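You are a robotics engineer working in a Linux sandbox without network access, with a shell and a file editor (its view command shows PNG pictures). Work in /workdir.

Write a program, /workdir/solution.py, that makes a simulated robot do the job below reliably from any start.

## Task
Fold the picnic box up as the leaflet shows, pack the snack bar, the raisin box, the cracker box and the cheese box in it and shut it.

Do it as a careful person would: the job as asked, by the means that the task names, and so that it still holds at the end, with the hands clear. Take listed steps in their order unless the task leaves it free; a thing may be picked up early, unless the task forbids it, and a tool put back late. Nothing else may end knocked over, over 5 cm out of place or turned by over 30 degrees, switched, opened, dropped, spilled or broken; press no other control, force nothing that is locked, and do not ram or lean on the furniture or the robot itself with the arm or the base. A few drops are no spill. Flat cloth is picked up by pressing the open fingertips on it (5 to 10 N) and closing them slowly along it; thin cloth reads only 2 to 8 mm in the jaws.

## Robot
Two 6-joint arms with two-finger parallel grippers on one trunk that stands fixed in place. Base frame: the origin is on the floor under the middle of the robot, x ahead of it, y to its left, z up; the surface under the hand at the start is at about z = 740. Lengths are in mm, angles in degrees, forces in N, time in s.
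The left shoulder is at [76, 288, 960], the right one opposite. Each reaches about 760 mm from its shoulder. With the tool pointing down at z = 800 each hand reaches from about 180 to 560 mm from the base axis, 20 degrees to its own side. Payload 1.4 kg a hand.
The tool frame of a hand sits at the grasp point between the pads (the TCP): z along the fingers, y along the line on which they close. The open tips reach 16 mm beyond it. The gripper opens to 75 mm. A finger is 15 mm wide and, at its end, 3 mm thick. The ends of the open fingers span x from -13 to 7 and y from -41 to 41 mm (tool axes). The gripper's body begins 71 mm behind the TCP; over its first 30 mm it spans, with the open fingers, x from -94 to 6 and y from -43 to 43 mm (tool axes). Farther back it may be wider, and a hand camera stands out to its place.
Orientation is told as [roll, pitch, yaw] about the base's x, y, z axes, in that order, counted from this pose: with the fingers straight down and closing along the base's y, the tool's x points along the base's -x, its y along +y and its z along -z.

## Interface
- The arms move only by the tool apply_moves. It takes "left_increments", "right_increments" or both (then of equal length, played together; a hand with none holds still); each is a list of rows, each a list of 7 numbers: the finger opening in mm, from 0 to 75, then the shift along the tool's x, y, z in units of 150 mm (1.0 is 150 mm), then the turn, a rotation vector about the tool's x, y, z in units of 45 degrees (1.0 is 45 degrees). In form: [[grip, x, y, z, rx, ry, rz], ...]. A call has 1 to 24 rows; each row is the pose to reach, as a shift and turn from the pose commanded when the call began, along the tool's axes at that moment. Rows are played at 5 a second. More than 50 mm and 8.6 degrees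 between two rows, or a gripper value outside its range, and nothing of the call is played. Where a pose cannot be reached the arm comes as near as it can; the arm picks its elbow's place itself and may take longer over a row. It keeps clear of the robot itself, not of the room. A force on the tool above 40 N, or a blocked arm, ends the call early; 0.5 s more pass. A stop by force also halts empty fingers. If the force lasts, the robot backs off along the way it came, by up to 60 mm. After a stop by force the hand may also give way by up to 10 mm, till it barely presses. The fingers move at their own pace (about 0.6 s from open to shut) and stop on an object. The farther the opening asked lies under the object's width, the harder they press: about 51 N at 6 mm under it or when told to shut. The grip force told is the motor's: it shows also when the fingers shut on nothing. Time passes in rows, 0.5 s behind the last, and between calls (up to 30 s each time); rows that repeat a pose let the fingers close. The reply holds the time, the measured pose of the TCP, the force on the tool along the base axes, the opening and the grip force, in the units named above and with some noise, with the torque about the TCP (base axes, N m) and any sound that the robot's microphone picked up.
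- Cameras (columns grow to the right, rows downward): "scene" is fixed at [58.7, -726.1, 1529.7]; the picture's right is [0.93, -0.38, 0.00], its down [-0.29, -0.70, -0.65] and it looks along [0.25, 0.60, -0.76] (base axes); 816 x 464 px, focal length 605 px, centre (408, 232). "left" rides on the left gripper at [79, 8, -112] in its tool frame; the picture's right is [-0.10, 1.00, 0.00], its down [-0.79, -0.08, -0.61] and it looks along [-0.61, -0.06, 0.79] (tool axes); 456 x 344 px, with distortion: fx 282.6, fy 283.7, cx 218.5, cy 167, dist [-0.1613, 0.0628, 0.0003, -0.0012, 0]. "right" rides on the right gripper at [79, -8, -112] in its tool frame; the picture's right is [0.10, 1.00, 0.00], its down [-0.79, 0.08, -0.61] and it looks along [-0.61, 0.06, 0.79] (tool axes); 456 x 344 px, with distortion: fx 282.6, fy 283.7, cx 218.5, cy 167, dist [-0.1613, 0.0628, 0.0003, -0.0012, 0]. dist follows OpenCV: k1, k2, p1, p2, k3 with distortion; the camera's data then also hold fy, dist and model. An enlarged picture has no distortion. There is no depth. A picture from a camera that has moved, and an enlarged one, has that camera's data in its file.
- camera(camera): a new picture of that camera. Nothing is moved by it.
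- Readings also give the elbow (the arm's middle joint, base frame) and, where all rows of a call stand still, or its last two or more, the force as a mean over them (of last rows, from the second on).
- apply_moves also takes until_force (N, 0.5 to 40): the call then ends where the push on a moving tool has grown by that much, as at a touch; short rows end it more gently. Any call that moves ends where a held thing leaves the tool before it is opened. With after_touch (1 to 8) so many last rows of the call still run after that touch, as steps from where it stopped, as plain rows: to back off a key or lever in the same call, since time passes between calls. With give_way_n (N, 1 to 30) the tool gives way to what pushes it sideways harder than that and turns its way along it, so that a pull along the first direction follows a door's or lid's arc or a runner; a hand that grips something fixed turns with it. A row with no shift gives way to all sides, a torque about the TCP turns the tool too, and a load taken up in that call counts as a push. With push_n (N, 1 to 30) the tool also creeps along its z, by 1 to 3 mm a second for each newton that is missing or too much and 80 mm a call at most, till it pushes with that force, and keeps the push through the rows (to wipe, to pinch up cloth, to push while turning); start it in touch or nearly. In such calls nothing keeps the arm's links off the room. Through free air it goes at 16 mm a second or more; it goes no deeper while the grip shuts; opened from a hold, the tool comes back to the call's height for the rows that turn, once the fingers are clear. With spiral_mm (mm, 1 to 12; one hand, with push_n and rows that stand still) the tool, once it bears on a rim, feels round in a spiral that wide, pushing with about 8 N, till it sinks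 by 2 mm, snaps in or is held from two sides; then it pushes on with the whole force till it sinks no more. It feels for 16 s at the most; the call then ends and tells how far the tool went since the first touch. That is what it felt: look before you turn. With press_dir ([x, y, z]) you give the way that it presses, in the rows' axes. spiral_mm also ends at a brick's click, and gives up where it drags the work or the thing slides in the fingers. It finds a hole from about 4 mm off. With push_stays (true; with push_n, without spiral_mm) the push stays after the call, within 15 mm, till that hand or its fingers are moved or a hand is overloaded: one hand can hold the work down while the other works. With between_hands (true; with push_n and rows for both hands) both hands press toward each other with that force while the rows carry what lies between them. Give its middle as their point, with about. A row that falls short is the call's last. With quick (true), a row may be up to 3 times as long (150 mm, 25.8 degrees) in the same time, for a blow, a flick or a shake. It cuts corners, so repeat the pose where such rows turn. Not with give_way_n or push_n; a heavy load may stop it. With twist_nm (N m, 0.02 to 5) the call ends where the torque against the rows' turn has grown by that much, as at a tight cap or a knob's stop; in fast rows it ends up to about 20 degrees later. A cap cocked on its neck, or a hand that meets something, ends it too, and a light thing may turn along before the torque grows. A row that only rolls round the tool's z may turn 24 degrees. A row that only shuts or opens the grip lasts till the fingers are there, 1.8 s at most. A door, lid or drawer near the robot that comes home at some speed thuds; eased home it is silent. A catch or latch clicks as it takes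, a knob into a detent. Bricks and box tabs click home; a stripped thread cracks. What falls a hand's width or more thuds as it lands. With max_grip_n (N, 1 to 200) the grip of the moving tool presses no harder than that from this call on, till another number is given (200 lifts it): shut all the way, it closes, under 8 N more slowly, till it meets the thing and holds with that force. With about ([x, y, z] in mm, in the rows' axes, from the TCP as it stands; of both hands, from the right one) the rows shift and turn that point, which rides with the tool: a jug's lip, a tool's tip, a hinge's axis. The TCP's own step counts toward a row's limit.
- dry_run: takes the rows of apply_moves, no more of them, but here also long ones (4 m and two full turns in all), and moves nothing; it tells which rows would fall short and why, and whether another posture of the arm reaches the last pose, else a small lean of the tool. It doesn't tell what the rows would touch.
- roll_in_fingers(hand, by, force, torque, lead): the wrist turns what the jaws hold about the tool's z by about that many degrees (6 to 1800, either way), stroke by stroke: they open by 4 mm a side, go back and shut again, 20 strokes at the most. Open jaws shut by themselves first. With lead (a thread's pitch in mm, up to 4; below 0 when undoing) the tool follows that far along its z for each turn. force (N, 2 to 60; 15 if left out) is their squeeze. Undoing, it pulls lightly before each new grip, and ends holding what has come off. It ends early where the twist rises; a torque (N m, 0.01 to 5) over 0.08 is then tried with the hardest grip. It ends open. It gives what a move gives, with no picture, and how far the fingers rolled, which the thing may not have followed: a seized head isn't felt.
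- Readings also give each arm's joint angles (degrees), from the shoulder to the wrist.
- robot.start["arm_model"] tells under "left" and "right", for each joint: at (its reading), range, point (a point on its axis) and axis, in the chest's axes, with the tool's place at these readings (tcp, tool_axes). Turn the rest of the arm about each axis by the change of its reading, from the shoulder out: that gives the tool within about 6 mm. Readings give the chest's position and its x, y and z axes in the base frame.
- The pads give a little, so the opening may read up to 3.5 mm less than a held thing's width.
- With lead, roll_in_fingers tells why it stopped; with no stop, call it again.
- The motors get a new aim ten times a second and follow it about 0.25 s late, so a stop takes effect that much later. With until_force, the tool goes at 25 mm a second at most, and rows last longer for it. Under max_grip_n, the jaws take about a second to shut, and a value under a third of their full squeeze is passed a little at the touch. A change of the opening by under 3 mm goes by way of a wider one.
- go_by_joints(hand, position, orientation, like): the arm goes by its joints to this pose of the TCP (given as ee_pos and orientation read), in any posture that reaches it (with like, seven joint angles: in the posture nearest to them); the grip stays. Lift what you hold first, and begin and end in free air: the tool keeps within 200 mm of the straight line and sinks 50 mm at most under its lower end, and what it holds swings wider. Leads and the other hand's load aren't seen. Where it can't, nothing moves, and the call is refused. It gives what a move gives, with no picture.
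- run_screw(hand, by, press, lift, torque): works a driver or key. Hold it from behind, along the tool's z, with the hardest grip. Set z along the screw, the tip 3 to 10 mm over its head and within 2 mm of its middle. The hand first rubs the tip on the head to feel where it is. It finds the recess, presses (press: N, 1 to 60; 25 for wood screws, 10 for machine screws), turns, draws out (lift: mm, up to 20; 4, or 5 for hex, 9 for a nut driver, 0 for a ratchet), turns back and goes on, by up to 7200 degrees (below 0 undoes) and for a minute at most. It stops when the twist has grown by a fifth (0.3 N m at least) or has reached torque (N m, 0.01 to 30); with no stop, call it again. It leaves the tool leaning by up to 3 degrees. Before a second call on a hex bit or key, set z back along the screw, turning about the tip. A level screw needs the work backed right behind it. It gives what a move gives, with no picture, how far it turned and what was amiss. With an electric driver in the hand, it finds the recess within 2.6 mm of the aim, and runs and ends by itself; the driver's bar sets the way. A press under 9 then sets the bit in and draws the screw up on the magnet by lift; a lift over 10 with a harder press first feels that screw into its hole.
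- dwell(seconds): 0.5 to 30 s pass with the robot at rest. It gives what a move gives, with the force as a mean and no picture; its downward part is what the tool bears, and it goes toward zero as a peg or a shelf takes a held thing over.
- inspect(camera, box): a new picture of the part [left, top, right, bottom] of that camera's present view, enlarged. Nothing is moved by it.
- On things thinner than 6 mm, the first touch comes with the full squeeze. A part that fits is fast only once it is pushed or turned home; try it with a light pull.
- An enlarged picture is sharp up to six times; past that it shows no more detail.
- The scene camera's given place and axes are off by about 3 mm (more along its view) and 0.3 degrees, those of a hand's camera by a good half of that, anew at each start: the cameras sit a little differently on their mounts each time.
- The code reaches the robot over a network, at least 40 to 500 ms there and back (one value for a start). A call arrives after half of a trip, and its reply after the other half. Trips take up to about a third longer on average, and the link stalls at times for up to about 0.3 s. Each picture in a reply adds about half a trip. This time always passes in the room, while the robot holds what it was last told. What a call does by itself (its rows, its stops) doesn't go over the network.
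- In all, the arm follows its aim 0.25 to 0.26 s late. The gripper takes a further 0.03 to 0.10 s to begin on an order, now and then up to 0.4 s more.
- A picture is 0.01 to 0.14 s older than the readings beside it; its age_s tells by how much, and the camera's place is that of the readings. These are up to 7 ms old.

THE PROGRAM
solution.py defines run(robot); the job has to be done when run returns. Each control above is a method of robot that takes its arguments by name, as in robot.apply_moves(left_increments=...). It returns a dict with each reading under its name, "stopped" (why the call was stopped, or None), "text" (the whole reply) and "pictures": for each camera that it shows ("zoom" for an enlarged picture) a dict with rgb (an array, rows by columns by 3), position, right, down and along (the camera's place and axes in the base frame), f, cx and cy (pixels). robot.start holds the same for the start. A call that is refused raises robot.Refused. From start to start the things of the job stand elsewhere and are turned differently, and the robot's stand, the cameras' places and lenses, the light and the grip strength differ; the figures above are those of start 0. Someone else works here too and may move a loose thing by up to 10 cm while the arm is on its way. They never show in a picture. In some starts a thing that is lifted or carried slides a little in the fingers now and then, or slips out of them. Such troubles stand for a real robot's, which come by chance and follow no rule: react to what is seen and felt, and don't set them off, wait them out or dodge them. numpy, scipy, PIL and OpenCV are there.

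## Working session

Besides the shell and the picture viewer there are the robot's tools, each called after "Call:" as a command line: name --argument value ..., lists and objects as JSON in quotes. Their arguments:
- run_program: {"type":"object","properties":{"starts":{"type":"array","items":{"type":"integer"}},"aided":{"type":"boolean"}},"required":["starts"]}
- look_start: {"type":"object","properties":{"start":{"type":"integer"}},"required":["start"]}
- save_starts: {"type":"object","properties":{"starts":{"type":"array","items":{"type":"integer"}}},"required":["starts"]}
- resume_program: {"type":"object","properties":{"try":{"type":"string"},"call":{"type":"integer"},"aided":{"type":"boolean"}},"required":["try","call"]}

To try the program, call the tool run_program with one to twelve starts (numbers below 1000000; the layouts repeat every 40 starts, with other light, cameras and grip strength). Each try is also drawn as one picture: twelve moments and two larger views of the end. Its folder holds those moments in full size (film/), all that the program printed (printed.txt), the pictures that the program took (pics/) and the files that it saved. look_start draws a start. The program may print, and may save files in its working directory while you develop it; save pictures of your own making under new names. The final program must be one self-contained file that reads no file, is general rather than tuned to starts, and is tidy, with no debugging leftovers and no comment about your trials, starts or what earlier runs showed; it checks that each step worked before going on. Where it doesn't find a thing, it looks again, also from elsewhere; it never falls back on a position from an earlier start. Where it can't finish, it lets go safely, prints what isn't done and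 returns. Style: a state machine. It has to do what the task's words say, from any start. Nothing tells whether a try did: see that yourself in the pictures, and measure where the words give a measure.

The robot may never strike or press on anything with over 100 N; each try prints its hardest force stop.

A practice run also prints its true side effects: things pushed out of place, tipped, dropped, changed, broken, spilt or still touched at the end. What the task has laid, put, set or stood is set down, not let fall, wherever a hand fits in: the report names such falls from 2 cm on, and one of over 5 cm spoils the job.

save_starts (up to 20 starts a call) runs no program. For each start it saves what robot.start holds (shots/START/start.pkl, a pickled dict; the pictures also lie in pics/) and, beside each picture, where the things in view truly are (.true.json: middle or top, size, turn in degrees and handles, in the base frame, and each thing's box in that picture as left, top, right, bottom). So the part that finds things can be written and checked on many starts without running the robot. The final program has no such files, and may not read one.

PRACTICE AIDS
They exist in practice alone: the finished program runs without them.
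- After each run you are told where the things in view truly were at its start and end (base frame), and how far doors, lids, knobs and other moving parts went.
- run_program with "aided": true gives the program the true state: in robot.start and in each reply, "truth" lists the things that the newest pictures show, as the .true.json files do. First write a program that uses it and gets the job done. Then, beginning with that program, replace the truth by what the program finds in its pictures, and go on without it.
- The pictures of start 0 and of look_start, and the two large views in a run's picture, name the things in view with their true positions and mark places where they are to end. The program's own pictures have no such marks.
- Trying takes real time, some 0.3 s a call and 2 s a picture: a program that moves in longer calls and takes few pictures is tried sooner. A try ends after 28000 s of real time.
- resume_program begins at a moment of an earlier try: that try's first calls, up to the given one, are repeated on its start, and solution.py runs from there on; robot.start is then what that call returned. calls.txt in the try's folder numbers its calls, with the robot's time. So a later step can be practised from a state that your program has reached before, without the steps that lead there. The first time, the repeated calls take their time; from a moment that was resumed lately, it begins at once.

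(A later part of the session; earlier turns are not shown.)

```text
truly, at the end (base frame, mm): picnic box right wall top middle [410.0, -97.0, 804.0], turned to 92.9 degrees (shut 90.0, open 0.0); picnic box left wall top middle [402.0, 114.0, 804.0], turned to 92.4 degrees (shut 90.0, open 0.0); picnic box right front ear middle [371.0, -98.0, 774.0], turned to 89.5 degrees (shut 90.0, open 0.0); picnic box left front ear middle [363.0, 112.0, 774.0], turned to 89.5 degrees (shut 90.0, open 0.0); picnic box left outer wall middle [402.0, 117.0, 773.0], turned to 89.6 degrees (shut 90.0, open 0.0); picnic box right outer wall middle [411.0, -100.0, 773.0], turned to 89.6 degrees (shut 90.0, open 0.0); picnic box right lid wing middle [410.0, -88.0, 779.0], turned to 91.6 degrees (shut 90.0, open 0.0); picnic box left lid wing middle [402.0, 105.0, 779.0], turned to 90.8 degrees (shut 90.0, open 0.0); picnic box left inner wall middle [402.0, 110.0, 773.0], turned to 86.9 degrees (shut 90.0, open 0.0); picnic box right inner wall middle [410.0, -93.0, 773.0], turned to 86.4 degrees (shut 90.0, open 0.0); picnic box lid middle [406.0, 8.0, 802.0], turned to 90.9 degrees (shut 90.0, open 0.0); picnic box front wall middle [337.0, 6.0, 773.0], turned to 85.1 degrees (shut 90.0, open 0.0); picnic box tuck flap middle [342.0, 6.0, 772.0], turned to 88.6 degrees (shut 90.0, open 0.0); picnic box back wall middle [472.0, 11.0, 773.0], turned to 91.2 degrees (shut 90.0, open 0.0); leaflet middle [743.0, 185.0, 873.0], turned -89.0 degrees
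truly, parts that move: picnic box left outer wall turns from 90 (shut) to 0 (open) degrees: 0 at the start, -0.4 to 90.4 on the way, 89.6 at the end; picnic box left wall top turns from 90 (shut) to 0 (open) degrees: 0 at the start, 0 to 98.2 on the way, 92.4 at the end; picnic box left inner wall turns from 90 (shut) to 0 (open) degrees: 0 at the start, -0.1 to 110.7 on the way, 86.9 at the end; picnic box left back ear turns from 90 (shut) to 0 (open) degrees: 0 at the start, -41.3 to 152.3 on the way, 89.6 at the end; picnic box left front ear turns from 90 (shut) to 0 (open) degrees: -0 at the start, -22.5 to 156.5 on the way, 89.5 at the end; picnic box right outer wall turns from 90 (shut) to 0 (open) degrees: 0 at the start, -0.2 to 90 on the way, 89.6 at the end; picnic box right wall top turns from 90 (shut) to 0 (open) degrees: 0 at the start, 0 to 98.1 on the way, 92.9 at the end; picnic box right inner wall turns from 90 (shut) to 0 (open) degrees: 0 at the start, 0 to 107.9 on the way, 86.4 at the end
379 end tip [-48, -171, 138] d [0, 3, 0] a 0 F [1, 1, 0] H 1 | 406 8 2 RT93 LT92 RFE90 LFE90 LO90 RO90 RW92 LW91 LI87 RI86 LBE90 RBE90

start 74: the program ran to its end; ended at 734 s after 362 calls; force stops 0; side effects: none; picture: runs/071_start74/film.png
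truly, at the start (base frame, mm): picnic box middle [420.0, -60.0, 741.0], turned -83.0 degrees; snack bar middle [272.0, 187.0, 750.0], turned -160.0 degrees; picnic box inside top [424.0, -60.0, 743.0], turned -83.0 degrees; raisin box middle [432.0, 249.0, 768.0], turned -71.0 degrees; cracker box middle [593.0, -248.0, 768.0], turned -94.0 degrees; cheese box middle [605.0, -324.0, 765.0], turned 102.0 degrees; picnic box left front ear middle [308.0, 62.0, 741.0], turned to -0.0 degrees (shut 90.0, open 0.0); picnic box left wall top middle [400.0, 113.0, 741.0], turned to 0.0 degrees (shut 90.0, open 0.0); picnic box left outer wall middle [404.0, 79.0, 741.0], turned to 0.0 degrees (shut 90.0, open 0.0); picnic box left inner wall middle [396.0, 147.0, 741.0], turned to 0.0 degrees (shut 90.0, open 0.0); picnic box front wall middle [323.0, -72.0, 741.0], turned to 0.0 degrees (shut 90.0, open 0.0); picnic box left back ear middle [501.0, 85.0, 741.0], turned to 0.0 degrees (shut 90.0, open 0.0); picnic box back wall middle [518.0, -49.0, 741.0], turned to -0.0 degrees (shut 90.0, open 0.0); picnic box left lid wing middle [601.0, 82.0, 741.0], turned to 0.0 degrees (shut 90.0, open 0.0); picnic box right front ear middle [340.0, -206.0, 741.0], turned to -0.0 degrees (shut 90.0, open 0.0); picnic box right outer wall middle [436.0, -199.0, 741.0], turned to 0.0 degrees (shut 90.0, open 0.0)
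truly, at the end (base frame, mm): picnic box left wall top middle [401.0, 107.0, 804.0], turned to 93.3 degrees (shut 90.0, open 0.0); picnic box right wall top middle [415.0, -103.0, 804.0], turned to 93.0 degrees (shut 90.0, open 0.0); picnic box right front ear middle [376.0, -105.0, 774.0], turned to 89.6 degrees (shut 90.0, open 0.0); picnic box left front ear middle [362.0, 104.0, 774.0], turned to 89.6 degrees (shut 90.0, open 0.0); picnic box left outer wall middle [400.0, 110.0, 773.0], turned to 89.6 degrees (shut 90.0, open 0.0); picnic box left lid wing middle [401.0, 99.0, 779.0], turned to 89.2 degrees (shut 90.0, open 0.0); picnic box right outer wall middle [415.0, -106.0, 773.0], turned to 89.6 degrees (shut 90.0, open 0.0); picnic box left inner wall middle [401.0, 103.0, 773.0], turned to 86.0 degrees (shut 90.0, open 0.0); picnic box right lid wing middle [414.0, -95.0, 779.0], turned to 89.7 degrees (shut 90.0, open 0.0); picnic box right inner wall middle [414.0, -99.0, 773.0], turned to 86.4 degrees (shut 90.0, open 0.0); picnic box lid middle [408.0, 2.0, 802.0], turned to 90.9 degrees (shut 90.0, open 0.0); picnic box front wall middle [339.0, -2.0, 773.0], turned to 86.4 degrees (shut 90.0, open 0.0); picnic box tuck flap middle [344.0, -2.0, 772.0], turned to 88.7 degrees (shut 90.0, open 0.0); picnic box back wall middle [473.0, 6.0, 773.0], turned to 91.2 degrees (shut 90.0, open 0.0)
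truly, parts that move: picnic box left front ear turns from 90 (shut) to 0 (open) degrees: -0 at the start, -0 to 155.5 on the way, 89.6 at the end; picnic box left wall top turns from 90 (shut) to 0 (open) degrees: 0 at the start, 0 to 98.4 on the way, 93.3 at the end; picnic box left outer wall turns from 90 (shut) to 0 (open) degrees: 0 at the start, -0.2 to 90.4 on the way, 89.6 at the end; picnic box left inner wall turns from 90 (shut) to 0 (open) degrees: 0 at the start, 0 to 106.1 on the way, 86 at the end; picnic box front wall turns from 90 (shut) to 0 (open) degrees: 0 at the start, 0 to 125.9 on the way, 86.4 at the end; picnic box left back ear turns from 90 (shut) to 0 (open) degrees: 0 at the start, -38.5 to 149.6 on the way, 89.6 at the end; picnic box back wall turns from 90 (shut) to 0 (open) degrees: -0 at the start, -0 to 151.2 on the way, 91.2 at the end; picnic box left lid wing turns from 90 (shut) to 0 (open) degrees: 0 at the start, 0 to 157.1 on the way, 89.2 at the end
362 end tip [-53, -172, 138] d [0, 2, 0] a 0 F [1, 0, 0] H 0

start 75: the program ran to its end; ended at 878 s after 382 calls; force stops 1, the hardest at 40 N; side effects: none; picture: runs/071_start75/film.png
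truly, at the start (base frame, mm): picnic box middle [447.0, -13.0, 741.0], turned -87.0 degrees; snack bar middle [546.0, 377.0, 750.0], turned -125.0 degrees; picnic box inside top [451.0, -13.0, 743.0], turned -87.0 degrees; raisin box middle [613.0, 230.0, 768.0], turned 114.0 degrees; cracker box middle [600.0, -228.0, 768.0], turned 151.0 degrees; cheese box middle [449.0, -341.0, 765.0], turned 128.0 degrees; picnic box right front ear middle [359.0, -153.0, 741.0], turned to -0.0 degrees (shut 90.0, open 0.0); picnic box front wall middle [350.0, -19.0, 741.0], turned to 0.0 degrees (shut 90.0, open 0.0); picnic box left front ear middle [343.0, 116.0, 741.0], turned to -0.0 degrees (shut 90.0, open 0.0); picnic box right outer wall middle [456.0, -153.0, 741.0], turned to 0.0 degrees (shut 90.0, open 0.0); picnic box right wall top middle [458.0, -187.0, 741.0], turned to 0.0 degrees (shut 90.0, open 0.0); picnic box right inner wall middle [460.0, -222.0, 741.0], turned to 0.0 degrees (shut 90.0, open 0.0); picnic box left outer wall middle [439.0, 127.0, 741.0], turned to 0.0 degrees (shut 90.0, open 0.0); picnic box left wall top middle [437.0, 162.0, 741.0], turned to 0.0 degrees (shut 90.0, open 0.0); picnic box left inner wall middle [435.0, 196.0, 741.0], turned to 0.0 degrees (shut 90.0, open 0.0); picnic box right back ear middle [552.0, -142.0, 741.0], turned to 0.0 degrees (shut 90.0, open 0.0)
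truly, at the end (base frame, mm): picnic box middle [414.0, 3.0, 741.0], turned -84.0 degrees; picnic box left wall top middle [402.0, 107.0, 804.0], turned to 92.7 degrees (shut 90.0, open 0.0); picnic box right wall top middle [425.0, -102.0, 804.0], turned to 93.2 degrees (shut 90.0, open 0.0); picnic box right front ear middle [387.0, -106.0, 774.0], turned to 89.5 degrees (shut 90.0, open 0.0); picnic box left front ear middle [363.0, 103.0, 774.0], turned to 89.5 degrees (shut 90.0, open 0.0); picnic box left outer wall middle [401.0, 111.0, 773.0], turned to 89.6 degrees (shut 90.0, open 0.0); picnic box right outer wall middle [426.0, -105.0, 773.0], turned to 89.6 degrees (shut 90.0, open 0.0); picnic box left lid wing middle [402.0, 99.0, 779.0], turned to 90.9 degrees (shut 90.0, open 0.0); picnic box right lid wing middle [424.0, -93.0, 779.0], turned to 91.4 degrees (shut 90.0, open 0.0); picnic box left inner wall middle [402.0, 104.0, 773.0], turned to 86.7 degrees (shut 90.0, open 0.0); picnic box right inner wall middle [425.0, -98.0, 773.0], turned to 86.2 degrees (shut 90.0, open 0.0); picnic box lid middle [414.0, 3.0, 802.0], turned to 90.9 degrees (shut 90.0, open 0.0); picnic box front wall middle [345.0, -5.0, 773.0], turned to 85.2 degrees (shut 90.0, open 0.0); picnic box tuck flap middle [350.0, -4.0, 772.0], turned to 88.6 degrees (shut 90.0, open 0.0); picnic box back wall middle [479.0, 10.0, 773.0], turned to 91.2 degrees (shut 90.0, open 0.0)
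truly, parts that move: picnic box right front ear turns from 90 (shut) to 0 (open) degrees: -0 at the start, -22.9 to 155.8 on the way, 89.5 at the end; picnic box front wall turns from 90 (shut) to 0 (open) degrees: 0 at the start, 0 to 125.5 on the way, 85.2 at the end; picnic box left front ear turns from 90 (shut) to 0 (open) degrees: -0 at the start, -0 to 154.3 on the way, 89.5 at the end; picnic box right outer wall turns from 90 (shut) to 0 (open) degrees: 0 at the start, -0.1 to 90.3 on the way, 89.6 at the end; picnic box right wall top turns from 90 (shut) to 0 (open) degrees: 0 at the start, 0 to 98 on the way, 93.2 at the end; picnic box right inner wall turns from 90 (shut) to 0 (open) degrees: 0 at the start, 0 to 109.4 on the way, 86.2 at the end; picnic box left outer wall turns from 90 (shut) to 0 (open) degrees: 0 at the start, -0.1 to 90.4 on the way, 89.6 at the end; picnic box left wall top turns from 90 (shut) to 0 (open) degrees: 0 at the start, 0 to 98.1 on the way, 92.7 at the end
Trying to fold up the back wall: a move was cut short, stopped in row 14 (left hand): the force on the tool passed its limit at 40 N (the readings are from after the stop); the commanded pose is now the measured one.
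382 end tip [-57, -170, 139] d [3, 0, 1] a 1 F [-1, -1, 0] H 1 | 414 3 6 LT93 RT93 RFE90 LFE90 LO90 RO90 LW91 RW91 LI87 RI86 LBE90 RBE90

start 76: the program ran to its end; ended at 1032 s after 476 calls; force stops 0; side effects: none; picture: runs/071_start76/film.png
truly, at the start (base frame, mm): picnic box middle [418.0, 38.0, 741.0], turned -93.0 degrees; snack bar middle [623.0, 368.0, 750.0], turned 67.0 degrees; picnic box inside top [422.0, 38.0, 743.0], turned -93.0 degrees; raisin box middle [390.0, 379.0, 768.0], turned -180.0 degrees; cracker box middle [508.0, -349.0, 768.0], turned -51.0 degrees; cheese box middle [389.0, -328.0, 765.0], turned 152.0 degrees; picnic box right front ear middle [315.0, -92.0, 741.0], turned to -0.0 degrees (shut 90.0, open 0.0); picnic box right wall top middle [409.0, -137.0, 741.0], turned to 0.0 degrees (shut 90.0, open 0.0); picnic box right outer wall middle [411.0, -102.0, 741.0], turned to 0.0 degrees (shut 90.0, open 0.0); picnic box right inner wall middle [408.0, -171.0, 741.0], turned to 0.0 degrees (shut 90.0, open 0.0); picnic box left front ear middle [328.0, 177.0, 741.0], turned to -0.0 degrees (shut 90.0, open 0.0); picnic box front wall middle [321.0, 43.0, 741.0], turned to 0.0 degrees (shut 90.0, open 0.0); picnic box left outer wall middle [425.0, 178.0, 741.0], turned to 0.0 degrees (shut 90.0, open 0.0); picnic box left wall top middle [427.0, 212.0, 741.0], turned to 0.0 degrees (shut 90.0, open 0.0); picnic box right back ear middle [508.0, -102.0, 741.0], turned to 0.0 degrees (shut 90.0, open 0.0); picnic box left inner wall middle [429.0, 247.0, 741.0], turned to 0.0 degrees (shut 90.0, open 0.0)
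truly, at the end (base frame, mm): picnic box middle [402.0, -14.0, 741.0], turned -81.0 degrees; snack bar middle [375.0, -21.0, 753.0], turned -81.0 degrees; raisin box middle [415.0, 40.0, 771.0], turned -165.0 degrees; cracker box middle [432.0, -11.0, 771.0], turned 9.0 degrees; picnic box right wall top middle [419.0, -117.0, 804.0], turned to 92.7 degrees (shut 90.0, open 0.0); picnic box right lid wing middle [414.0, -110.0, 821.0], turned to 89.9 degrees (shut 90.0, open 0.0); picnic box right outer wall middle [419.0, -121.0, 773.0], turned to 89.6 degrees (shut 90.0, open 0.0); picnic box left wall top middle [386.0, 90.0, 804.0], turned to 93.1 degrees (shut 90.0, open 0.0); picnic box left lid wing middle [384.0, 82.0, 821.0], turned to 90.6 degrees (shut 90.0, open 0.0); picnic box left outer wall middle [386.0, 94.0, 773.0], turned to 89.6 degrees (shut 90.0, open 0.0); picnic box tuck flap middle [332.0, -24.0, 871.0], turned to 43.3 degrees (shut 90.0, open 0.0)
truly, parts that move: picnic box right front ear turns from 90 (shut) to 0 (open) degrees: -0 at the start, -0 to 151.1 on the way, 89.6 at the end; picnic box right wall top turns from 90 (shut) to 0 (open) degrees: 0 at the start, 0 to 98 on the way, 92.7 at the end; picnic box right outer wall turns from 90 (shut) to 0 (open) degrees: 0 at the start, -0.1 to 90.4 on the way, 89.6 at the end; picnic box right inner wall turns from 90 (shut) to 0 (open) degrees: 0 at the start, 0 to 110.8 on the way, 86.6 at the end; picnic box left front ear turns from 90 (shut) to 0 (open) degrees: -0 at the start, -22.7 to 156.1 on the way, 89.6 at the end; picnic box front wall turns from 90 (shut) to 0 (open) degrees: 0 at the start, 0 to 126.3 on the way, 91.2 at the end; picnic box left outer wall turns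 from 90 (shut) to 0 (open) degrees: 0 at the start, -0.2 to 90.4 on the way, 89.6 at the end; picnic box left wall top turns from 90 (shut) to 0 (open) degrees: 0 at the start, 0 to 98.2 on the way, 93.1 at the end
Trying to move the snacks out of the way: the snack bar is not where it was.
Trying to pack the snacks: a move was cut short, stopped in row 7 (left hand): the held thing left the tool; the commanded pose is now the measured one.
Trying to shut the lid: the box is not as it should be.
Trying to shut the lid: it does not stay shut.
Trying to shut the lid: there is no free way for the right hand.
Trying to shut the lid: there is no free way for the right hand.
Trying to shut the lid: there is no free way for the right hand.
Trying to shut the lid: there is no free way for the right hand.
476 end tip [-158, -425, 145] d [0, -1, 1] a 0 F [0, 0, 0] H 0 | 402 -14 9 RT93 RW90 RO90 LT93 LW91 LO90 LI86 tu43

start 77: the program ran to its end; ended at 813 s after 378 calls; force stops 0; side effects: none; picture: runs/071_start77/film.png
truly, at the start (base frame, mm): picnic box middle [343.0, 103.0, 741.0], turned -122.0 degrees; snack bar middle [516.0, 378.0, 750.0], turned 159.0 degrees; picnic box inside top [347.0, 101.0, 743.0], turned -122.0 degrees; raisin box middle [414.0, 454.0, 768.0], turned 0.0 degrees; cracker box middle [650.0, -132.0, 768.0], turned 114.0 degrees; cheese box middle [517.0, -216.0, 765.0], turned 84.0 degrees; picnic box right wall top middle [250.0, -45.0, 741.0], turned to 0.0 degrees (shut 90.0, open 0.0); picnic box right inner wall middle [231.0, -74.0, 741.0], turned to 0.0 degrees (shut 90.0, open 0.0); picnic box right outer wall middle [268.0, -15.0, 741.0], turned to 0.0 degrees (shut 90.0, open 0.0); picnic box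 right back ear middle [353.0, -63.0, 741.0], turned to 0.0 degrees (shut 90.0, open 0.0); picnic box right front ear middle [189.0, 41.0, 741.0], turned to -0.0 degrees (shut 90.0, open 0.0); picnic box right lid wing middle [444.0, -104.0, 741.0], turned to 0.0 degrees (shut 90.0, open 0.0); picnic box back wall middle [426.0, 50.0, 741.0], turned to -0.0 degrees (shut 90.0, open 0.0); picnic box front wall middle [261.0, 155.0, 741.0], turned to 0.0 degrees (shut 90.0, open 0.0); picnic box lid middle [507.0, -2.0, 741.0], turned to -0.0 degrees (shut 90.0, open 0.0); picnic box left front ear middle [334.0, 268.0, 741.0], turned to -0.0 degrees (shut 90.0, open 0.0)
truly, at the end (base frame, mm): picnic box left wall top middle [403.0, 118.0, 805.0], turned to 85.6 degrees (shut 90.0, open 0.0); picnic box right wall top middle [412.0, -92.0, 804.0], turned to 92.8 degrees (shut 90.0, open 0.0); picnic box right front ear middle [374.0, -94.0, 774.0], turned to 89.6 degrees (shut 90.0, open 0.0); picnic box left front ear middle [365.0, 116.0, 774.0], turned to 89.6 degrees (shut 90.0, open 0.0); picnic box left outer wall middle [403.0, 121.0, 773.0], turned to 89.6 degrees (shut 90.0, open 0.0); picnic box right outer wall middle [412.0, -95.0, 773.0], turned to 89.6 degrees (shut 90.0, open 0.0); picnic box left lid wing middle [403.0, 109.0, 779.0], turned to 91.4 degrees (shut 90.0, open 0.0); picnic box right lid wing middle [412.0, -84.0, 779.0], turned to 89.1 degrees (shut 90.0, open 0.0); picnic box left inner wall middle [404.0, 114.0, 774.0], turned to 93.7 degrees (shut 90.0, open 0.0); picnic box right inner wall middle [412.0, -88.0, 773.0], turned to 86.5 degrees (shut 90.0, open 0.0); picnic box lid middle [408.0, 13.0, 802.0], turned to 90.9 degrees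 (shut 90.0, open 0.0); picnic box front wall middle [339.0, 10.0, 773.0], turned to 86.5 degrees (shut 90.0, open 0.0); picnic box tuck flap middle [344.0, 10.0, 772.0], turned to 88.7 degrees (shut 90.0, open 0.0); picnic box back wall middle [474.0, 16.0, 773.0], turned to 91.2 degrees (shut 90.0, open 0.0)
truly, parts that move: picnic box right wall top turns from 90 (shut) to 0 (open) degrees: 0 at the start, 0 to 98.2 on the way, 92.8 at the end; picnic box right inner wall turns from 90 (shut) to 0 (open) degrees: 0 at the start, 0 to 109.1 on the way, 86.5 at the end; picnic box right outer wall turns from 90 (shut) to 0 (open) degrees: 0 at the start, -0.3 to 90.4 on the way, 89.6 at the end; picnic box right back ear turns from 90 (shut) to 0 (open) degrees: 0 at the start, -36.1 to 149.8 on the way, 89.6 at the end; picnic box right front ear turns from 90 (shut) to 0 (open) degrees: -0 at the start, -0 to 151.7 on the way, 89.6 at the end; picnic box right lid wing turns from 90 (shut) to 0 (open) degrees: 0 at the start, -1.5 to 158.9 on the way, 89.1 at the end; picnic box back wall turns from 90 (shut) to 0 (open) degrees: -0 at the start, -0 to 149.4 on the way, 91.2 at the end; picnic box front wall turns from 90 (shut) to 0 (open) degrees: 0 at the start, 0 to 126.9 on the way, 86.5 at the end
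378 end tip [-45, -174, 137] d [0, 1, 0] a 0 F [3, 1, 0] H 2 | 408 13 2 LT86 RT93 RFE90 LFE90 LO90 RO90 LW91 RW89 LI94 RI86

start 78: the program ran to its end; ended at 781 s after 363 calls; force stops 0; side effects: none; picture: runs/071_start78/film.png
truly, at the start (base frame, mm): picnic box middle [323.0, 104.0, 741.0], turned -74.0 degrees; snack bar middle [231.0, 449.0, 750.0], turned 83.0 degrees; picnic box inside top [327.0, 105.0, 743.0], turned -74.0 degrees; raisin box middle [438.0, 345.0, 768.0], turned 67.0 degrees; cracker box middle [450.0, -213.0, 768.0], turned -121.0 degrees; cheese box middle [412.0, -284.0, 765.0], turned 162.0 degrees; picnic box left outer wall middle [286.0, 239.0, 741.0], turned to 0.0 degrees (shut 90.0, open 0.0); picnic box left wall top middle [276.0, 273.0, 741.0], turned to 0.0 degrees (shut 90.0, open 0.0); picnic box left inner wall middle [267.0, 306.0, 741.0], turned to 0.0 degrees (shut 90.0, open 0.0); picnic box left back ear middle [380.0, 260.0, 741.0], turned to 0.0 degrees (shut 90.0, open 0.0); picnic box left front ear middle [194.0, 208.0, 741.0], turned to -0.0 degrees (shut 90.0, open 0.0); picnic box back wall middle [418.0, 131.0, 741.0], turned to -0.0 degrees (shut 90.0, open 0.0); picnic box left lid wing middle [480.0, 273.0, 741.0], turned to 0.0 degrees (shut 90.0, open 0.0); picnic box front wall middle [229.0, 78.0, 741.0], turned to 0.0 degrees (shut 90.0, open 0.0); picnic box lid middle [511.0, 156.0, 741.0], turned to -0.0 degrees (shut 90.0, open 0.0); picnic box right outer wall middle [361.0, -31.0, 741.0], turned to 0.0 degrees (shut 90.0, open 0.0)
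truly, at the end (base frame, mm): picnic box middle [402.0, 12.0, 741.0], turned -85.0 degrees; picnic box left wall top middle [393.0, 116.0, 804.0], turned to 93.1 degrees (shut 90.0, open 0.0); picnic box right wall top middle [410.0, -93.0, 804.0], turned to 92.5 degrees (shut 90.0, open 0.0); picnic box right front ear middle [371.0, -96.0, 774.0], turned to 89.5 degrees (shut 90.0, open 0.0); picnic box left front ear middle [354.0, 113.0, 774.0], turned to 89.5 degrees (shut 90.0, open 0.0); picnic box left outer wall middle [393.0, 120.0, 773.0], turned to 89.6 degrees (shut 90.0, open 0.0); picnic box right outer wall middle [411.0, -97.0, 773.0], turned to 89.6 degrees (shut 90.0, open 0.0); picnic box left lid wing middle [393.0, 108.0, 779.0], turned to 91.2 degrees (shut 90.0, open 0.0); picnic box right lid wing middle [409.0, -85.0, 779.0], turned to 90.9 degrees (shut 90.0, open 0.0); picnic box left inner wall middle [393.0, 113.0, 773.0], turned to 86.3 degrees (shut 90.0, open 0.0); picnic box right inner wall middle [410.0, -89.0, 773.0], turned to 86.9 degrees (shut 90.0, open 0.0); picnic box lid middle [402.0, 12.0, 802.0], turned to 90.9 degrees (shut 90.0, open 0.0); picnic box front wall middle [333.0, 6.0, 773.0], turned to 85.2 degrees (shut 90.0, open 0.0); picnic box tuck flap middle [338.0, 6.0, 772.0], turned to 88.6 degrees (shut 90.0, open 0.0); picnic box back wall middle [467.0, 17.0, 773.0], turned to 91.2 degrees (shut 90.0, open 0.0)
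truly, parts that move: picnic box left outer wall turns from 90 (shut) to 0 (open) degrees: 0 at the start, -0.1 to 90.4 on the way, 89.6 at the end; picnic box left wall top turns from 90 (shut) to 0 (open) degrees: 0 at the start, 0 to 98.3 on the way, 93.1 at the end; picnic box left inner wall turns from 90 (shut) to 0 (open) degrees: 0 at the start, 0 to 107.5 on the way, 86.3 at the end; picnic box left back ear turns from 90 (shut) to 0 (open) degrees: 0 at the start, -38.8 to 150.8 on the way, 89.6 at the end; picnic box left front ear turns from 90 (shut) to 0 (open) degrees: -0 at the start, -0 to 151.9 on the way, 89.5 at the end; picnic box back wall turns from 90 (shut) to 0 (open) degrees: -0 at the start, -0 to 151.1 on the way, 91.2 at the end; picnic box left lid wing turns from 90 (shut) to 0 (open) degrees: 0 at the start, 0 to 159.4 on the way, 91.2 at the end; picnic box front wall turns from 90 (shut) to 0 (open) degrees: 0 at the start, 0 to 126.7 on the way, 85.2 at the end
363 end tip [-55, -172, 136] d [-1, 0, -2] a 0 F [1, 0, 0] H 1 | 402 12 5 LT93 RT92 RFE90 LFE90 LO90 RO90 LW91 RW91 LI86 RI87

start 79: the program ran to its end; ended at 738 s after 365 calls; force stops 0; side effects: none; picture: runs/071_start79/film.png
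truly, at the start (base frame, mm): picnic box middle [393.0, -34.0, 741.0], turned -71.0 degrees; snack bar middle [569.0, 373.0, 750.0], turned -99.0 degrees; picnic box inside top [397.0, -32.0, 743.0], turned -71.0 degrees; raisin box middle [457.0, 318.0, 768.0], turned 39.0 degrees; cracker box middle [630.0, -170.0, 768.0], turned 139.0 degrees; cheese box middle [332.0, -270.0, 765.0], turned -66.0 degrees; picnic box front wall middle [300.0, -65.0, 741.0], turned to 0.0 degrees (shut 90.0, open 0.0); picnic box right front ear middle [345.0, -192.0, 741.0], turned to -0.0 degrees (shut 90.0, open 0.0); picnic box right outer wall middle [438.0, -166.0, 741.0], turned to 0.0 degrees (shut 90.0, open 0.0); picnic box left inner wall middle [325.0, 164.0, 741.0], turned to 0.0 degrees (shut 90.0, open 0.0); picnic box left wall top middle [336.0, 132.0, 741.0], turned to 0.0 degrees (shut 90.0, open 0.0); picnic box left outer wall middle [348.0, 99.0, 741.0], turned to 0.0 degrees (shut 90.0, open 0.0); picnic box right wall top middle [449.0, -199.0, 741.0], turned to 0.0 degrees (shut 90.0, open 0.0); picnic box left front ear middle [258.0, 63.0, 741.0], turned to -0.0 degrees (shut 90.0, open 0.0); picnic box right inner wall middle [460.0, -232.0, 741.0], turned to 0.0 degrees (shut 90.0, open 0.0); picnic box left back ear middle [441.0, 125.0, 741.0], turned to 0.0 degrees (shut 90.0, open 0.0)
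truly, at the end (base frame, mm): picnic box middle [412.0, 10.0, 741.0], turned -84.0 degrees; picnic box left wall top middle [401.0, 114.0, 804.0], turned to 93.6 degrees (shut 90.0, open 0.0); picnic box right wall top middle [423.0, -95.0, 804.0], turned to 92.1 degrees (shut 90.0, open 0.0); picnic box right front ear middle [384.0, -99.0, 774.0], turned to 89.5 degrees (shut 90.0, open 0.0); picnic box left outer wall middle [400.0, 118.0, 773.0], turned to 89.6 degrees (shut 90.0, open 0.0); picnic box left front ear middle [362.0, 110.0, 774.0], turned to 89.5 degrees (shut 90.0, open 0.0); picnic box left lid wing middle [401.0, 106.0, 779.0], turned to 89.5 degrees (shut 90.0, open 0.0); picnic box left inner wall middle [401.0, 110.0, 773.0], turned to 85.7 degrees (shut 90.0, open 0.0); picnic box right outer wall middle [423.0, -98.0, 773.0], turned to 89.6 degrees (shut 90.0, open 0.0); picnic box right lid wing middle [422.0, -87.0, 779.0], turned to 89.3 degrees (shut 90.0, open 0.0); picnic box right inner wall middle [422.0, -91.0, 773.0], turned to 87.2 degrees (shut 90.0, open 0.0); picnic box lid middle [412.0, 10.0, 802.0], turned to 90.8 degrees (shut 90.0, open 0.0); picnic box front wall middle [343.0, 2.0, 773.0], turned to 85.2 degrees (shut 90.0, open 0.0); picnic box tuck flap middle [348.0, 3.0, 772.0], turned to 88.7 degrees (shut 90.0, open 0.0); picnic box back wall middle [477.0, 16.0, 773.0], turned to 91.2 degrees (shut 90.0, open 0.0)
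truly, parts that move: picnic box front wall turns from 90 (shut) to 0 (open) degrees: 0 at the start, 0 to 125.7 on the way, 85.2 at the end; picnic box right front ear turns from 90 (shut) to 0 (open) degrees: -0 at the start, -22.4 to 151.8 on the way, 89.5 at the end; picnic box right outer wall turns from 90 (shut) to 0 (open) degrees: 0 at the start, -0.1 to 90.4 on the way, 89.6 at the end; picnic box left inner wall turns from 90 (shut) to 0 (open) degrees: 0 at the start, 0 to 107.2 on the way, 85.7 at the end; picnic box left wall top turns from 90 (shut) to 0 (open) degrees: 0 at the start, 0 to 98.3 on the way, 93.6 at the end; picnic box left outer wall turns from 90 (shut) to 0 (open) degrees: 0 at the start, -0.1 to 90.4 on the way, 89.6 at the end; picnic box right wall top turns from 90 (shut) to 0 (open) degrees: 0 at the start, 0 to 98.3 on the way, 92.1 at the end; picnic box left front ear turns from 90 (shut) to 0 (open) degrees: -0 at the start, -0 to 154.7 on the way, 89.5 at the end
365 end tip [-58, -172, 137] d [-1, 0, -1] a 0 F [1, 0, -1] H 0 | 412 10 6 LT94 RT92 RFE90 LO90 LFE90 LW90 LI86 RO90 RW89 RI87 LBE90
```

```bash
cd /workdir; for k in 67 76; do echo "--- $k"; sed -n '/== lower_lid/,$p' runs/071_start$k/notes.txt | head -42 | sed 's/ \(RT\|LT\|RO\|LO\|LI\|RI\|RFE\|LFE\|LBE\|RBE\)[0-9]*//g' | cut -c1-190; done
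```

```text
--- 67
== lower_lid 344 t 676.3
349 lowering tip [-55, 6, 127] d [2, 1, -3] a 0 F [1, 1, 0] H 0 | 404 2 1 tu51 li64 fr87 RW90 LW90
353 measure 304 est 405.7 -0.3 0.9 {'li': 45, 'tu': 45} mis 0.001 | 404 2 1 LW90 RW90 tu51
== shut_lid 353 t 699.6
356 felt tip [-73, 0, 48] d [0, -5, -6] a 2 F [-3, 0, -2] H 0 | 401 -4 8 ba91 fr88 li35 LW90 tu51
359 tuck 0 [6.1, -1.4, 0.2] [-1.8, 0.1, -0.1] 397.8 tip [-18, -1, 177] d [-2, -1, 0] a 0 F [2, 1, 1] H -1 | 403 -5 7 tu51 ba91 li35 LW90 RW90
360 tuck 1 [-4.7, -1.4, -0.4] [-0.4, 0.3, 0.0] 397.7 tip [-49, -1, 149] d [-5, -1, 0] a 1 F [4, 2, 0] H -1 | 403 -5 7 tu51 ba91 li50 LW90 fr88 RW90
361 tuck 2 [-0.7, -3.6, 0.3] [-0.2, 0.6, -0.0] 397.4 tip [-48, -4, 127] d [-1, -4, 0] a 0 F [2, 1, 1] H 1 | 402 -5 7 tu62 ba91 li57 fr88 LW90 RW90
362 tuck 3 [0.0, -2.8, 1.2] [-0.2, 0.9, -0.4] 396.0 tip [-41, -3, 117] d [-1, -3, 1] a 0 F [-3, -1, 2] H 0 | 402 -5 7 tu75 ba91 li59 fr88 LW90 RW90
363 tuck 4 [-3.7, -2.8, -0.4] [0.9, 1.2, -0.3] 396.1 tip [-40, -3, 108] d [-4, -3, 0] a 1 F [-1, 1, 2] H 0 | 402 -5 7 tu81 ba91 li63 fr88 LW90 RW90
364 tuck 5 [-3.1, -2.3, -0.5] [1.8, 1.5, -0.1] 396.1 tip [-37, -2, 102] d [-3, -2, -1] a 1 F [-3, 0, 3] H 0 | 403 -5 7 tu88 ba91 li66 fr88 LW90 RW90
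365 tuck 6 [-2.2, -2.0, -1.2] [2.5, 1.7, 0.2] 396.1 tip [-39, -2, 92] d [-2, -2, -1] a 1 F [-1, 1, 2] H 0 | 403 -5 7 tu88 ba91 li71 fr88 LW90 RW90
366 tuck 7 [-1.3, -1.1, 1.5] [2.8, 1.8, -0.2] 398.5 tip [-44, -1, 85] d [1, -1, 1] a 0 F [-2, 0, 2] H 0 | 405 -5 7 tu84 ba91 fr88 li75 LW90 RW90
367 free tip [-59, -2, 83] d [-2, -2, -2] a 0 F [-4, -2, 1] H 0 | 405 -5 7 ba91 tu51 fr88 li84 LW90 RW90
369 shut tip [-60, -3, 69] d [-2, -3, 4] a 0 F [-4, -2, 26] H 0 | 405 -5 7 ba91 tu2 fr87 li88 LW90 RW90
373 measure 279 est 408.0 -7.1 6.5 {'li': 57, 'tu': 23} mis 0.0 | 404 -5 7 RW90 LW90 tu21
373 trouble tip [-69, -161, 139] d [2, 2, 1] a 0 F [0, 0, 0] H 1 | 404 -5 7 RW90 LW90 tu21
Trying to shut the lid: it does not stay shut.
== recover 373 t 746.1
382 measure 302 est 408.1 -7.7 6.6 {'li': 57, 'tu': 23} mis 0.0 | 404 -5 7 LW90 RW90 tu21 li56 fr87 ba91
== shut_lid 382 t 761.1
384 felt tip [-71, 4, 57] d [2, -1, 4] a 0 F [-1, 0, -4] H -2 | 406 -5 7 ba91 fr87 li55 tu21 LW90 RW90
386 tuck 0 [-0.2, -1.9, 0.6] [0.0, 0.2, -0.2] 409.1 tip [-25, -2, 177] d [-1, -2, 1] a 0 F [2, 2, 1] H 0 | 404 -5 7 ba91 tu21 li55 LW90 RW90 fr87
387 tuck 1 [-1.6, -1.8, -0.8] [0.5, 0.4, 0.1] 409.0 tip [-46, -2, 148] d [-2, -2, -1] a 0 F [3, 2, 0] H 0 | 404 -5 7 ba91 tu21 li57 LW90 RW90 fr87
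388 tuck 2 [5.6, -1.3, 2.3] [-1.2, 0.4, -0.6] 407.7 tip [-42, -1, 129] d [4, -1, 2] a 1 F [3, 2, 0] H 0 | 403 -5 7 ba91 tu22 li66 fr87 LW90 RW90
389 tuck 3 [3.4, -2.0, 0.4] [-2.2, 0.4, -0.7] 404.9 tip [-37, -2, 117] d [1, -2, 0] a 0 F [-1, -2, 2] H 1 | 401 -6 7 ba91 tu22 li72 fr87 RW90 LW90
390 tuck 4 [-3.0, -2.8, -1.4] [-1.4, 0.8, -0.3] 404.6 tip [-39, -3, 107] d [-3, -3, -1] a 1 F [-1, 0, 2] H 0 | 401 -6 7 ba91 tu22 li77 fr87 RW90 LW90
391 tuck 5 [4.0, -1.5, 2.2] [-2.6, 0.8, -1.0] 403.1 tip [-30, -2, 104] d [2, -2, 2] a 0 F [0, 0, 2] H 0 | 399 -6 8 ba91 li78 tu22 fr87 RW90 LW90
392 tuck 6 [2.6, -0.9, 1.7] [-3.3, 0.8, -1.5] 401.9 tip [-34, -1, 95] d [1, -1, 2] a 0 F [4, 4, 0] H 0 | 398 -6 8 ba91 li84 tu22 fr87 RW90 LW90
393 tuck 7 [-0.5, -0.5, 3.5] [-3.2, 0.9, -2.5] 401.6 tip [-44, 0, 87] d [-1, 0, 4] a 0 F [-3, -4, 9] H 0 | 396 -6 8 ba91 tu10 li88 fr87 RW90 LW90
394 free tip [-62, -5, 82] d [-6, -5, -2] a 1 F [-4, -1, 1] H 0 | 390 -7 8 ba91 tu22 li84 fr87 RW90 LW90
396 shut tip [-65, -5, 69] d [-7, -5, 3] a 1 F [-3, -3, 25] H 0 | 390 -7 8 ba91 fr86 li88 RW90 LW90
400 measure 301 est 393.9 -10.9 7.5 {'li': 58, 'tu': 22} mis 0.0 | 390 -7 8 LW90 RW90 tu18 li56 fr86
400 trouble tip [-56, -170, 139] d [1, -2, 2] a 0 F [2, 0, 0] H 1 | 390 -7 8 LW90 RW90 tu18 li56 fr86
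Trying to shut the lid: it does not stay shut.
== recover 400 t 812.1
409 measure 289 est 393.5 -10.2 7.0 {'li': 57, 'tu': 21} mis 0.0 | 390 -7 8 LW90 RW90 tu18 li56 fr86 ba91
== shut_lid 409 t 825.6
411 felt tip [-71, 3, 57] d [2, -2, 3] a 0 F [-3, 0, -2] H 0 | 392 -8 8 ba91 fr86 li56 tu18 LW90 RW90
413 tuck 0 [0.9, -0.1, 2.4] [-0.3, -0.0, -0.7] 394.1 tip [-24, 0, 179] d [0, 0, 2] a 0 F [2, 0, 1] H 0 | 390 -8 8 ba91 tu18 li55 LW90 RW90 fr86
414 tuck 1 [-2.5, -2.8, -1.2] [0.4, 0.3, -0.4] 394.0 tip [-47, -3, 148] d [-3, -3, -1] a 1 F [4, 3, 1] H 0 | 390 -8 8 ba91 tu18 li58 LW90 RW90 fr86
415 tuck 2 [5.9, -3.1, 1.3] [-1.3, 0.4, -0.7] 392.6 tip [-42, -3, 128] d [5, -3, 1] a 0 F [2, 2, 1] H 0 | 389 -8 8 ba91 tu20 li67 fr86 LW90 RW90
--- 76
== lower_lid 376 t 761.4
381 lowering tip [-55, 6, 131] d [1, 1, -1] a 0 F [1, 0, 2] H 0 | 400 -1 -3 tu52 li60 fr88 RW90 LW91
385 measure 303 est 398.0 -3.3 -2.9 {'li': 44, 'tu': 61} mis 0.005 | 400 -1 -3 RW90 LW91 tu51
== shut_lid 385 t 785.0
388 felt tip [-78, 1, 48] d [-5, -4, -6] a 2 F [-4, -3, 0] H 0 | 388 -3 5 tilt 1 ba91 fr91 li32 LW91 tu51
390 tuck 0 [18.0, -1.1, 0.3] [-4.0, 0.4, -0.1] 373.6 tip [-6, -1, 177] d [-1, -1, 0] a 0 F [0, 0, 1] H 0 | 389 -6 5 tu54 ba91 li33 LW91 RW90
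391 tuck 1 [-13.4, -2.1, -4.7] [0.0, 0.4, 1.3] 373.6 tip [-58, -2, 144] d [-13, -2, -5] a 3 F [0, 0, 3] H 0 | 389 -6 5 tu51 ba91 li51 LW91 fr91 RW90
392 tuck 2 [-11.4, 1.3, 0.3] [3.4, 0.1, 1.2] 380.3 tip [-59, 1, 127] d [-5, 1, 0] a 1 F [-3, 2, 5] H 0 | 398 -3 1 tu60 ba91 li56 fr91 LW91 RW90
393 tuck 3 [-15.4, -1.3, 0.7] [4.0, -0.0, 1.0] 390.8 tip [-56, -1, 117] d [-5, -1, 1] a 1 F [-10, -1, 6] H 1 | 410 -5 3 tilt 1 ba91 tu80 li61 fr91 LW91 RW90
394 tuck 4 [-21.7, -7.7, -4.5] [4.0, 0.4, 2.4] 399.8 tip [-58, -8, 103] d [-13, -8, -4] a 3 F [-11, 0, 6] H 1 | 419 -8 6 tilt 2 ba91 tu87 li68 fr91 LW91 RW90
395 tuck 5 [-25.3, -8.9, -8.1] [4.0, 0.9, 4.0] 405.7 tip [-59, -9, 94] d [-19, -9, -8] a 5 F [-11, 0, 5] H 0 | 427 -9 6 tilt 1 ba91 tu91 li70 fr91 LW91 RW90
396 tuck 6 [-23.5, -8.8, -9.3] [4.0, 1.4, 4.0] 412.6 tip [-60, -9, 84] d [-17, -9, -9] a 5 F [-13, -1, 5] H 2 | 435 -9 6 ba91 tu92 fr91 li73 LW91 RW90
397 tuck 7 [-19.0, -7.4, -10.7] [4.0, 1.9, 4.0] 417.4 tip [-62, -7, 73] d [-14, -7, -11] a 5 F [-13, -2, 5] H 0 | 439 -8 7 ba91 tu88 fr91 li77 LW91 RW90
398 free tip [-81, -11, 79] d [-25, -11, -5] a 6 F [-1, 2, 4] H 0 | 428 -8 8 ba91 tu51 fr91 li87 LW91 RW90
400 shut tip [-84, -12, 67] d [-26, -12, 1] a 6 F [-7, -4, 30] H 1 | 428 -8 8 ba91 tu27 fr91 li88 LW91 RW90
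404 measure 183 est 424.1 -10.1 6.6 {'li': 56, 'tu': 42} mis 0.459 | 426 -8 7 RW90 LW91 tu42
404 trouble tip [-76, -160, 136] d [-1, 1, -1] a 0 F [1, 1, 0] H 0 | 426 -8 7 RW90 LW91 tu42
Trying to shut the lid: the box is not as it should be.
== recover 404 t 829.8
413 measure 544 est 425.4 -10.5 6.6 {'li': 56, 'tu': 41} mis 0.0 | 426 -8 7 LW91 RW90 tu42 li54 fr91 ba91
== shut_lid 413 t 843.8
415 felt tip [-69, 5, 56] d [4, 0, 3] a 0 F [-3, 0, 0] H 0 | 424 -9 7 ba91 fr91 tu42 li54 LW91 RW90
417 tuck 0 [2.5, 0.1, -0.2] [-0.7, -0.1, 0.1] 426.6 tip [-22, 0, 176] d [0, 0, 0] a 0 F [1, 1, 0] H 0 | 421 -9 7 ba91 tu42 li50 LW91 RW90 fr91
418 tuck 1 [-2.9, -1.7, -2.2] [0.1, 0.2, 0.7] 426.5 tip [-48, -2, 147] d [-3, -2, -2] a 0 F [3, 1, 0] H 0 | 421 -9 7 ba91 tu44 li52 LW91 RW90 fr91
419 tuck 2 [0.5, -2.3, -0.8] [-0.1, 0.4, 1.0] 425.9 tip [-47, -2, 126] d [0, -2, -1] a 0 F [3, 1, 0] H 0 | 421 -9 7 ba91 tu53 li63 fr91 RW90 LW91
420 tuck 3 [-1.8, -2.3, -1.3] [0.4, 0.7, 1.4] 424.8 tip [-43, -2, 115] d [-3, -2, -1] a 1 F [-4, -1, 3] H 0 | 421 -9 7 ba91 tu53 li70 fr91 RW90 LW91
421 tuck 4 [-7.7, -2.2, -4.2] [2.7, 1.2, 2.6] 425.5 tip [-44, -2, 104] d [-7, -2, -4] a 2 F [-4, -1, 3] H 0 | 422 -9 8 ba91 tu53 li76 fr91 RW90 LW91
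422 tuck 5 [30.6, 3.7, 15.1] [-4.0, -0.3, -1.9] 417.6 tip [-3, 4, 117] d [23, 4, 15] a 5 F [0, 0, 2] H 0 | 412 -12 10 ba91 li66 tu52 RW90 fr91 LW91
423 tuck 6 [2.9, -2.5, -4.5] [-4.0, -0.1, -0.5] 412.8 tip [-34, -2, 89] d [-2, -2, -4] a 1 F [3, 1, 0] H 0 | 408 -14 10 ba91 li85 tu52 fr91 RW90 LW91
424 tuck 7 [-1.0, -1.4, 2.5] [-3.7, 0.1, -1.3] 416.2 tip [-44, -1, 86] d [2, -1, 2] a 0 F [0, -1, 9] H 1 | 407 -13 9 ba91 li87 tu41 fr91 RW90 LW91
425 free tip [-61, -3, 80] d [-4, -3, -4] a 1 F [-4, -2, 1] H 0 | 402 -14 9 ba91 li83 tu44 fr91 RW90 LW91
427 shut tip [-63, -3, 68] d [-5, -3, 2] a 0 F [-3, -3, 25] H 0 | 402 -14 9 ba91 li88 tu33 fr91 RW90 LW91
431 measure 303 est 401.8 -16.0 8.8 {'li': 57, 'tu': 42} mis 0.0 | 402 -14 9 RW90 LW91 tu43 li56 fr91
431 trouble tip [-55, -164, 136] d [0, 2, -2] a 0 F [2, 0, 0] H 2 | 402 -14 9 RW90 LW91 tu43 li56 fr91
Trying to shut the lid: it does not stay shut.
== recover 431 t 891.6
440 measure 537 est 402.3 -15.7 8.8 {'li': 57, 'tu': 42} mis 0.0 | 402 -14 9 LW91 RW90 tu43 li56 fr91 ba91
== shut_lid 440 t 907.5
441 trouble tip [-70, -171, 138] d [1, -3, 1] a 0 F [0, 0, 0] H 1 | 402 -14 9 ba91 li56 RW90 LW91 fr91 tu43
Trying to shut the lid: there is no free way for the right hand.
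== recover 441 t 925.5
450 measure 534 est 402.2 -15.9 8.8 {'li': 57, 'tu': 43} mis 0.0 | 402 -14 9 LW91 RW90 tu43 li56 fr91 ba91
```

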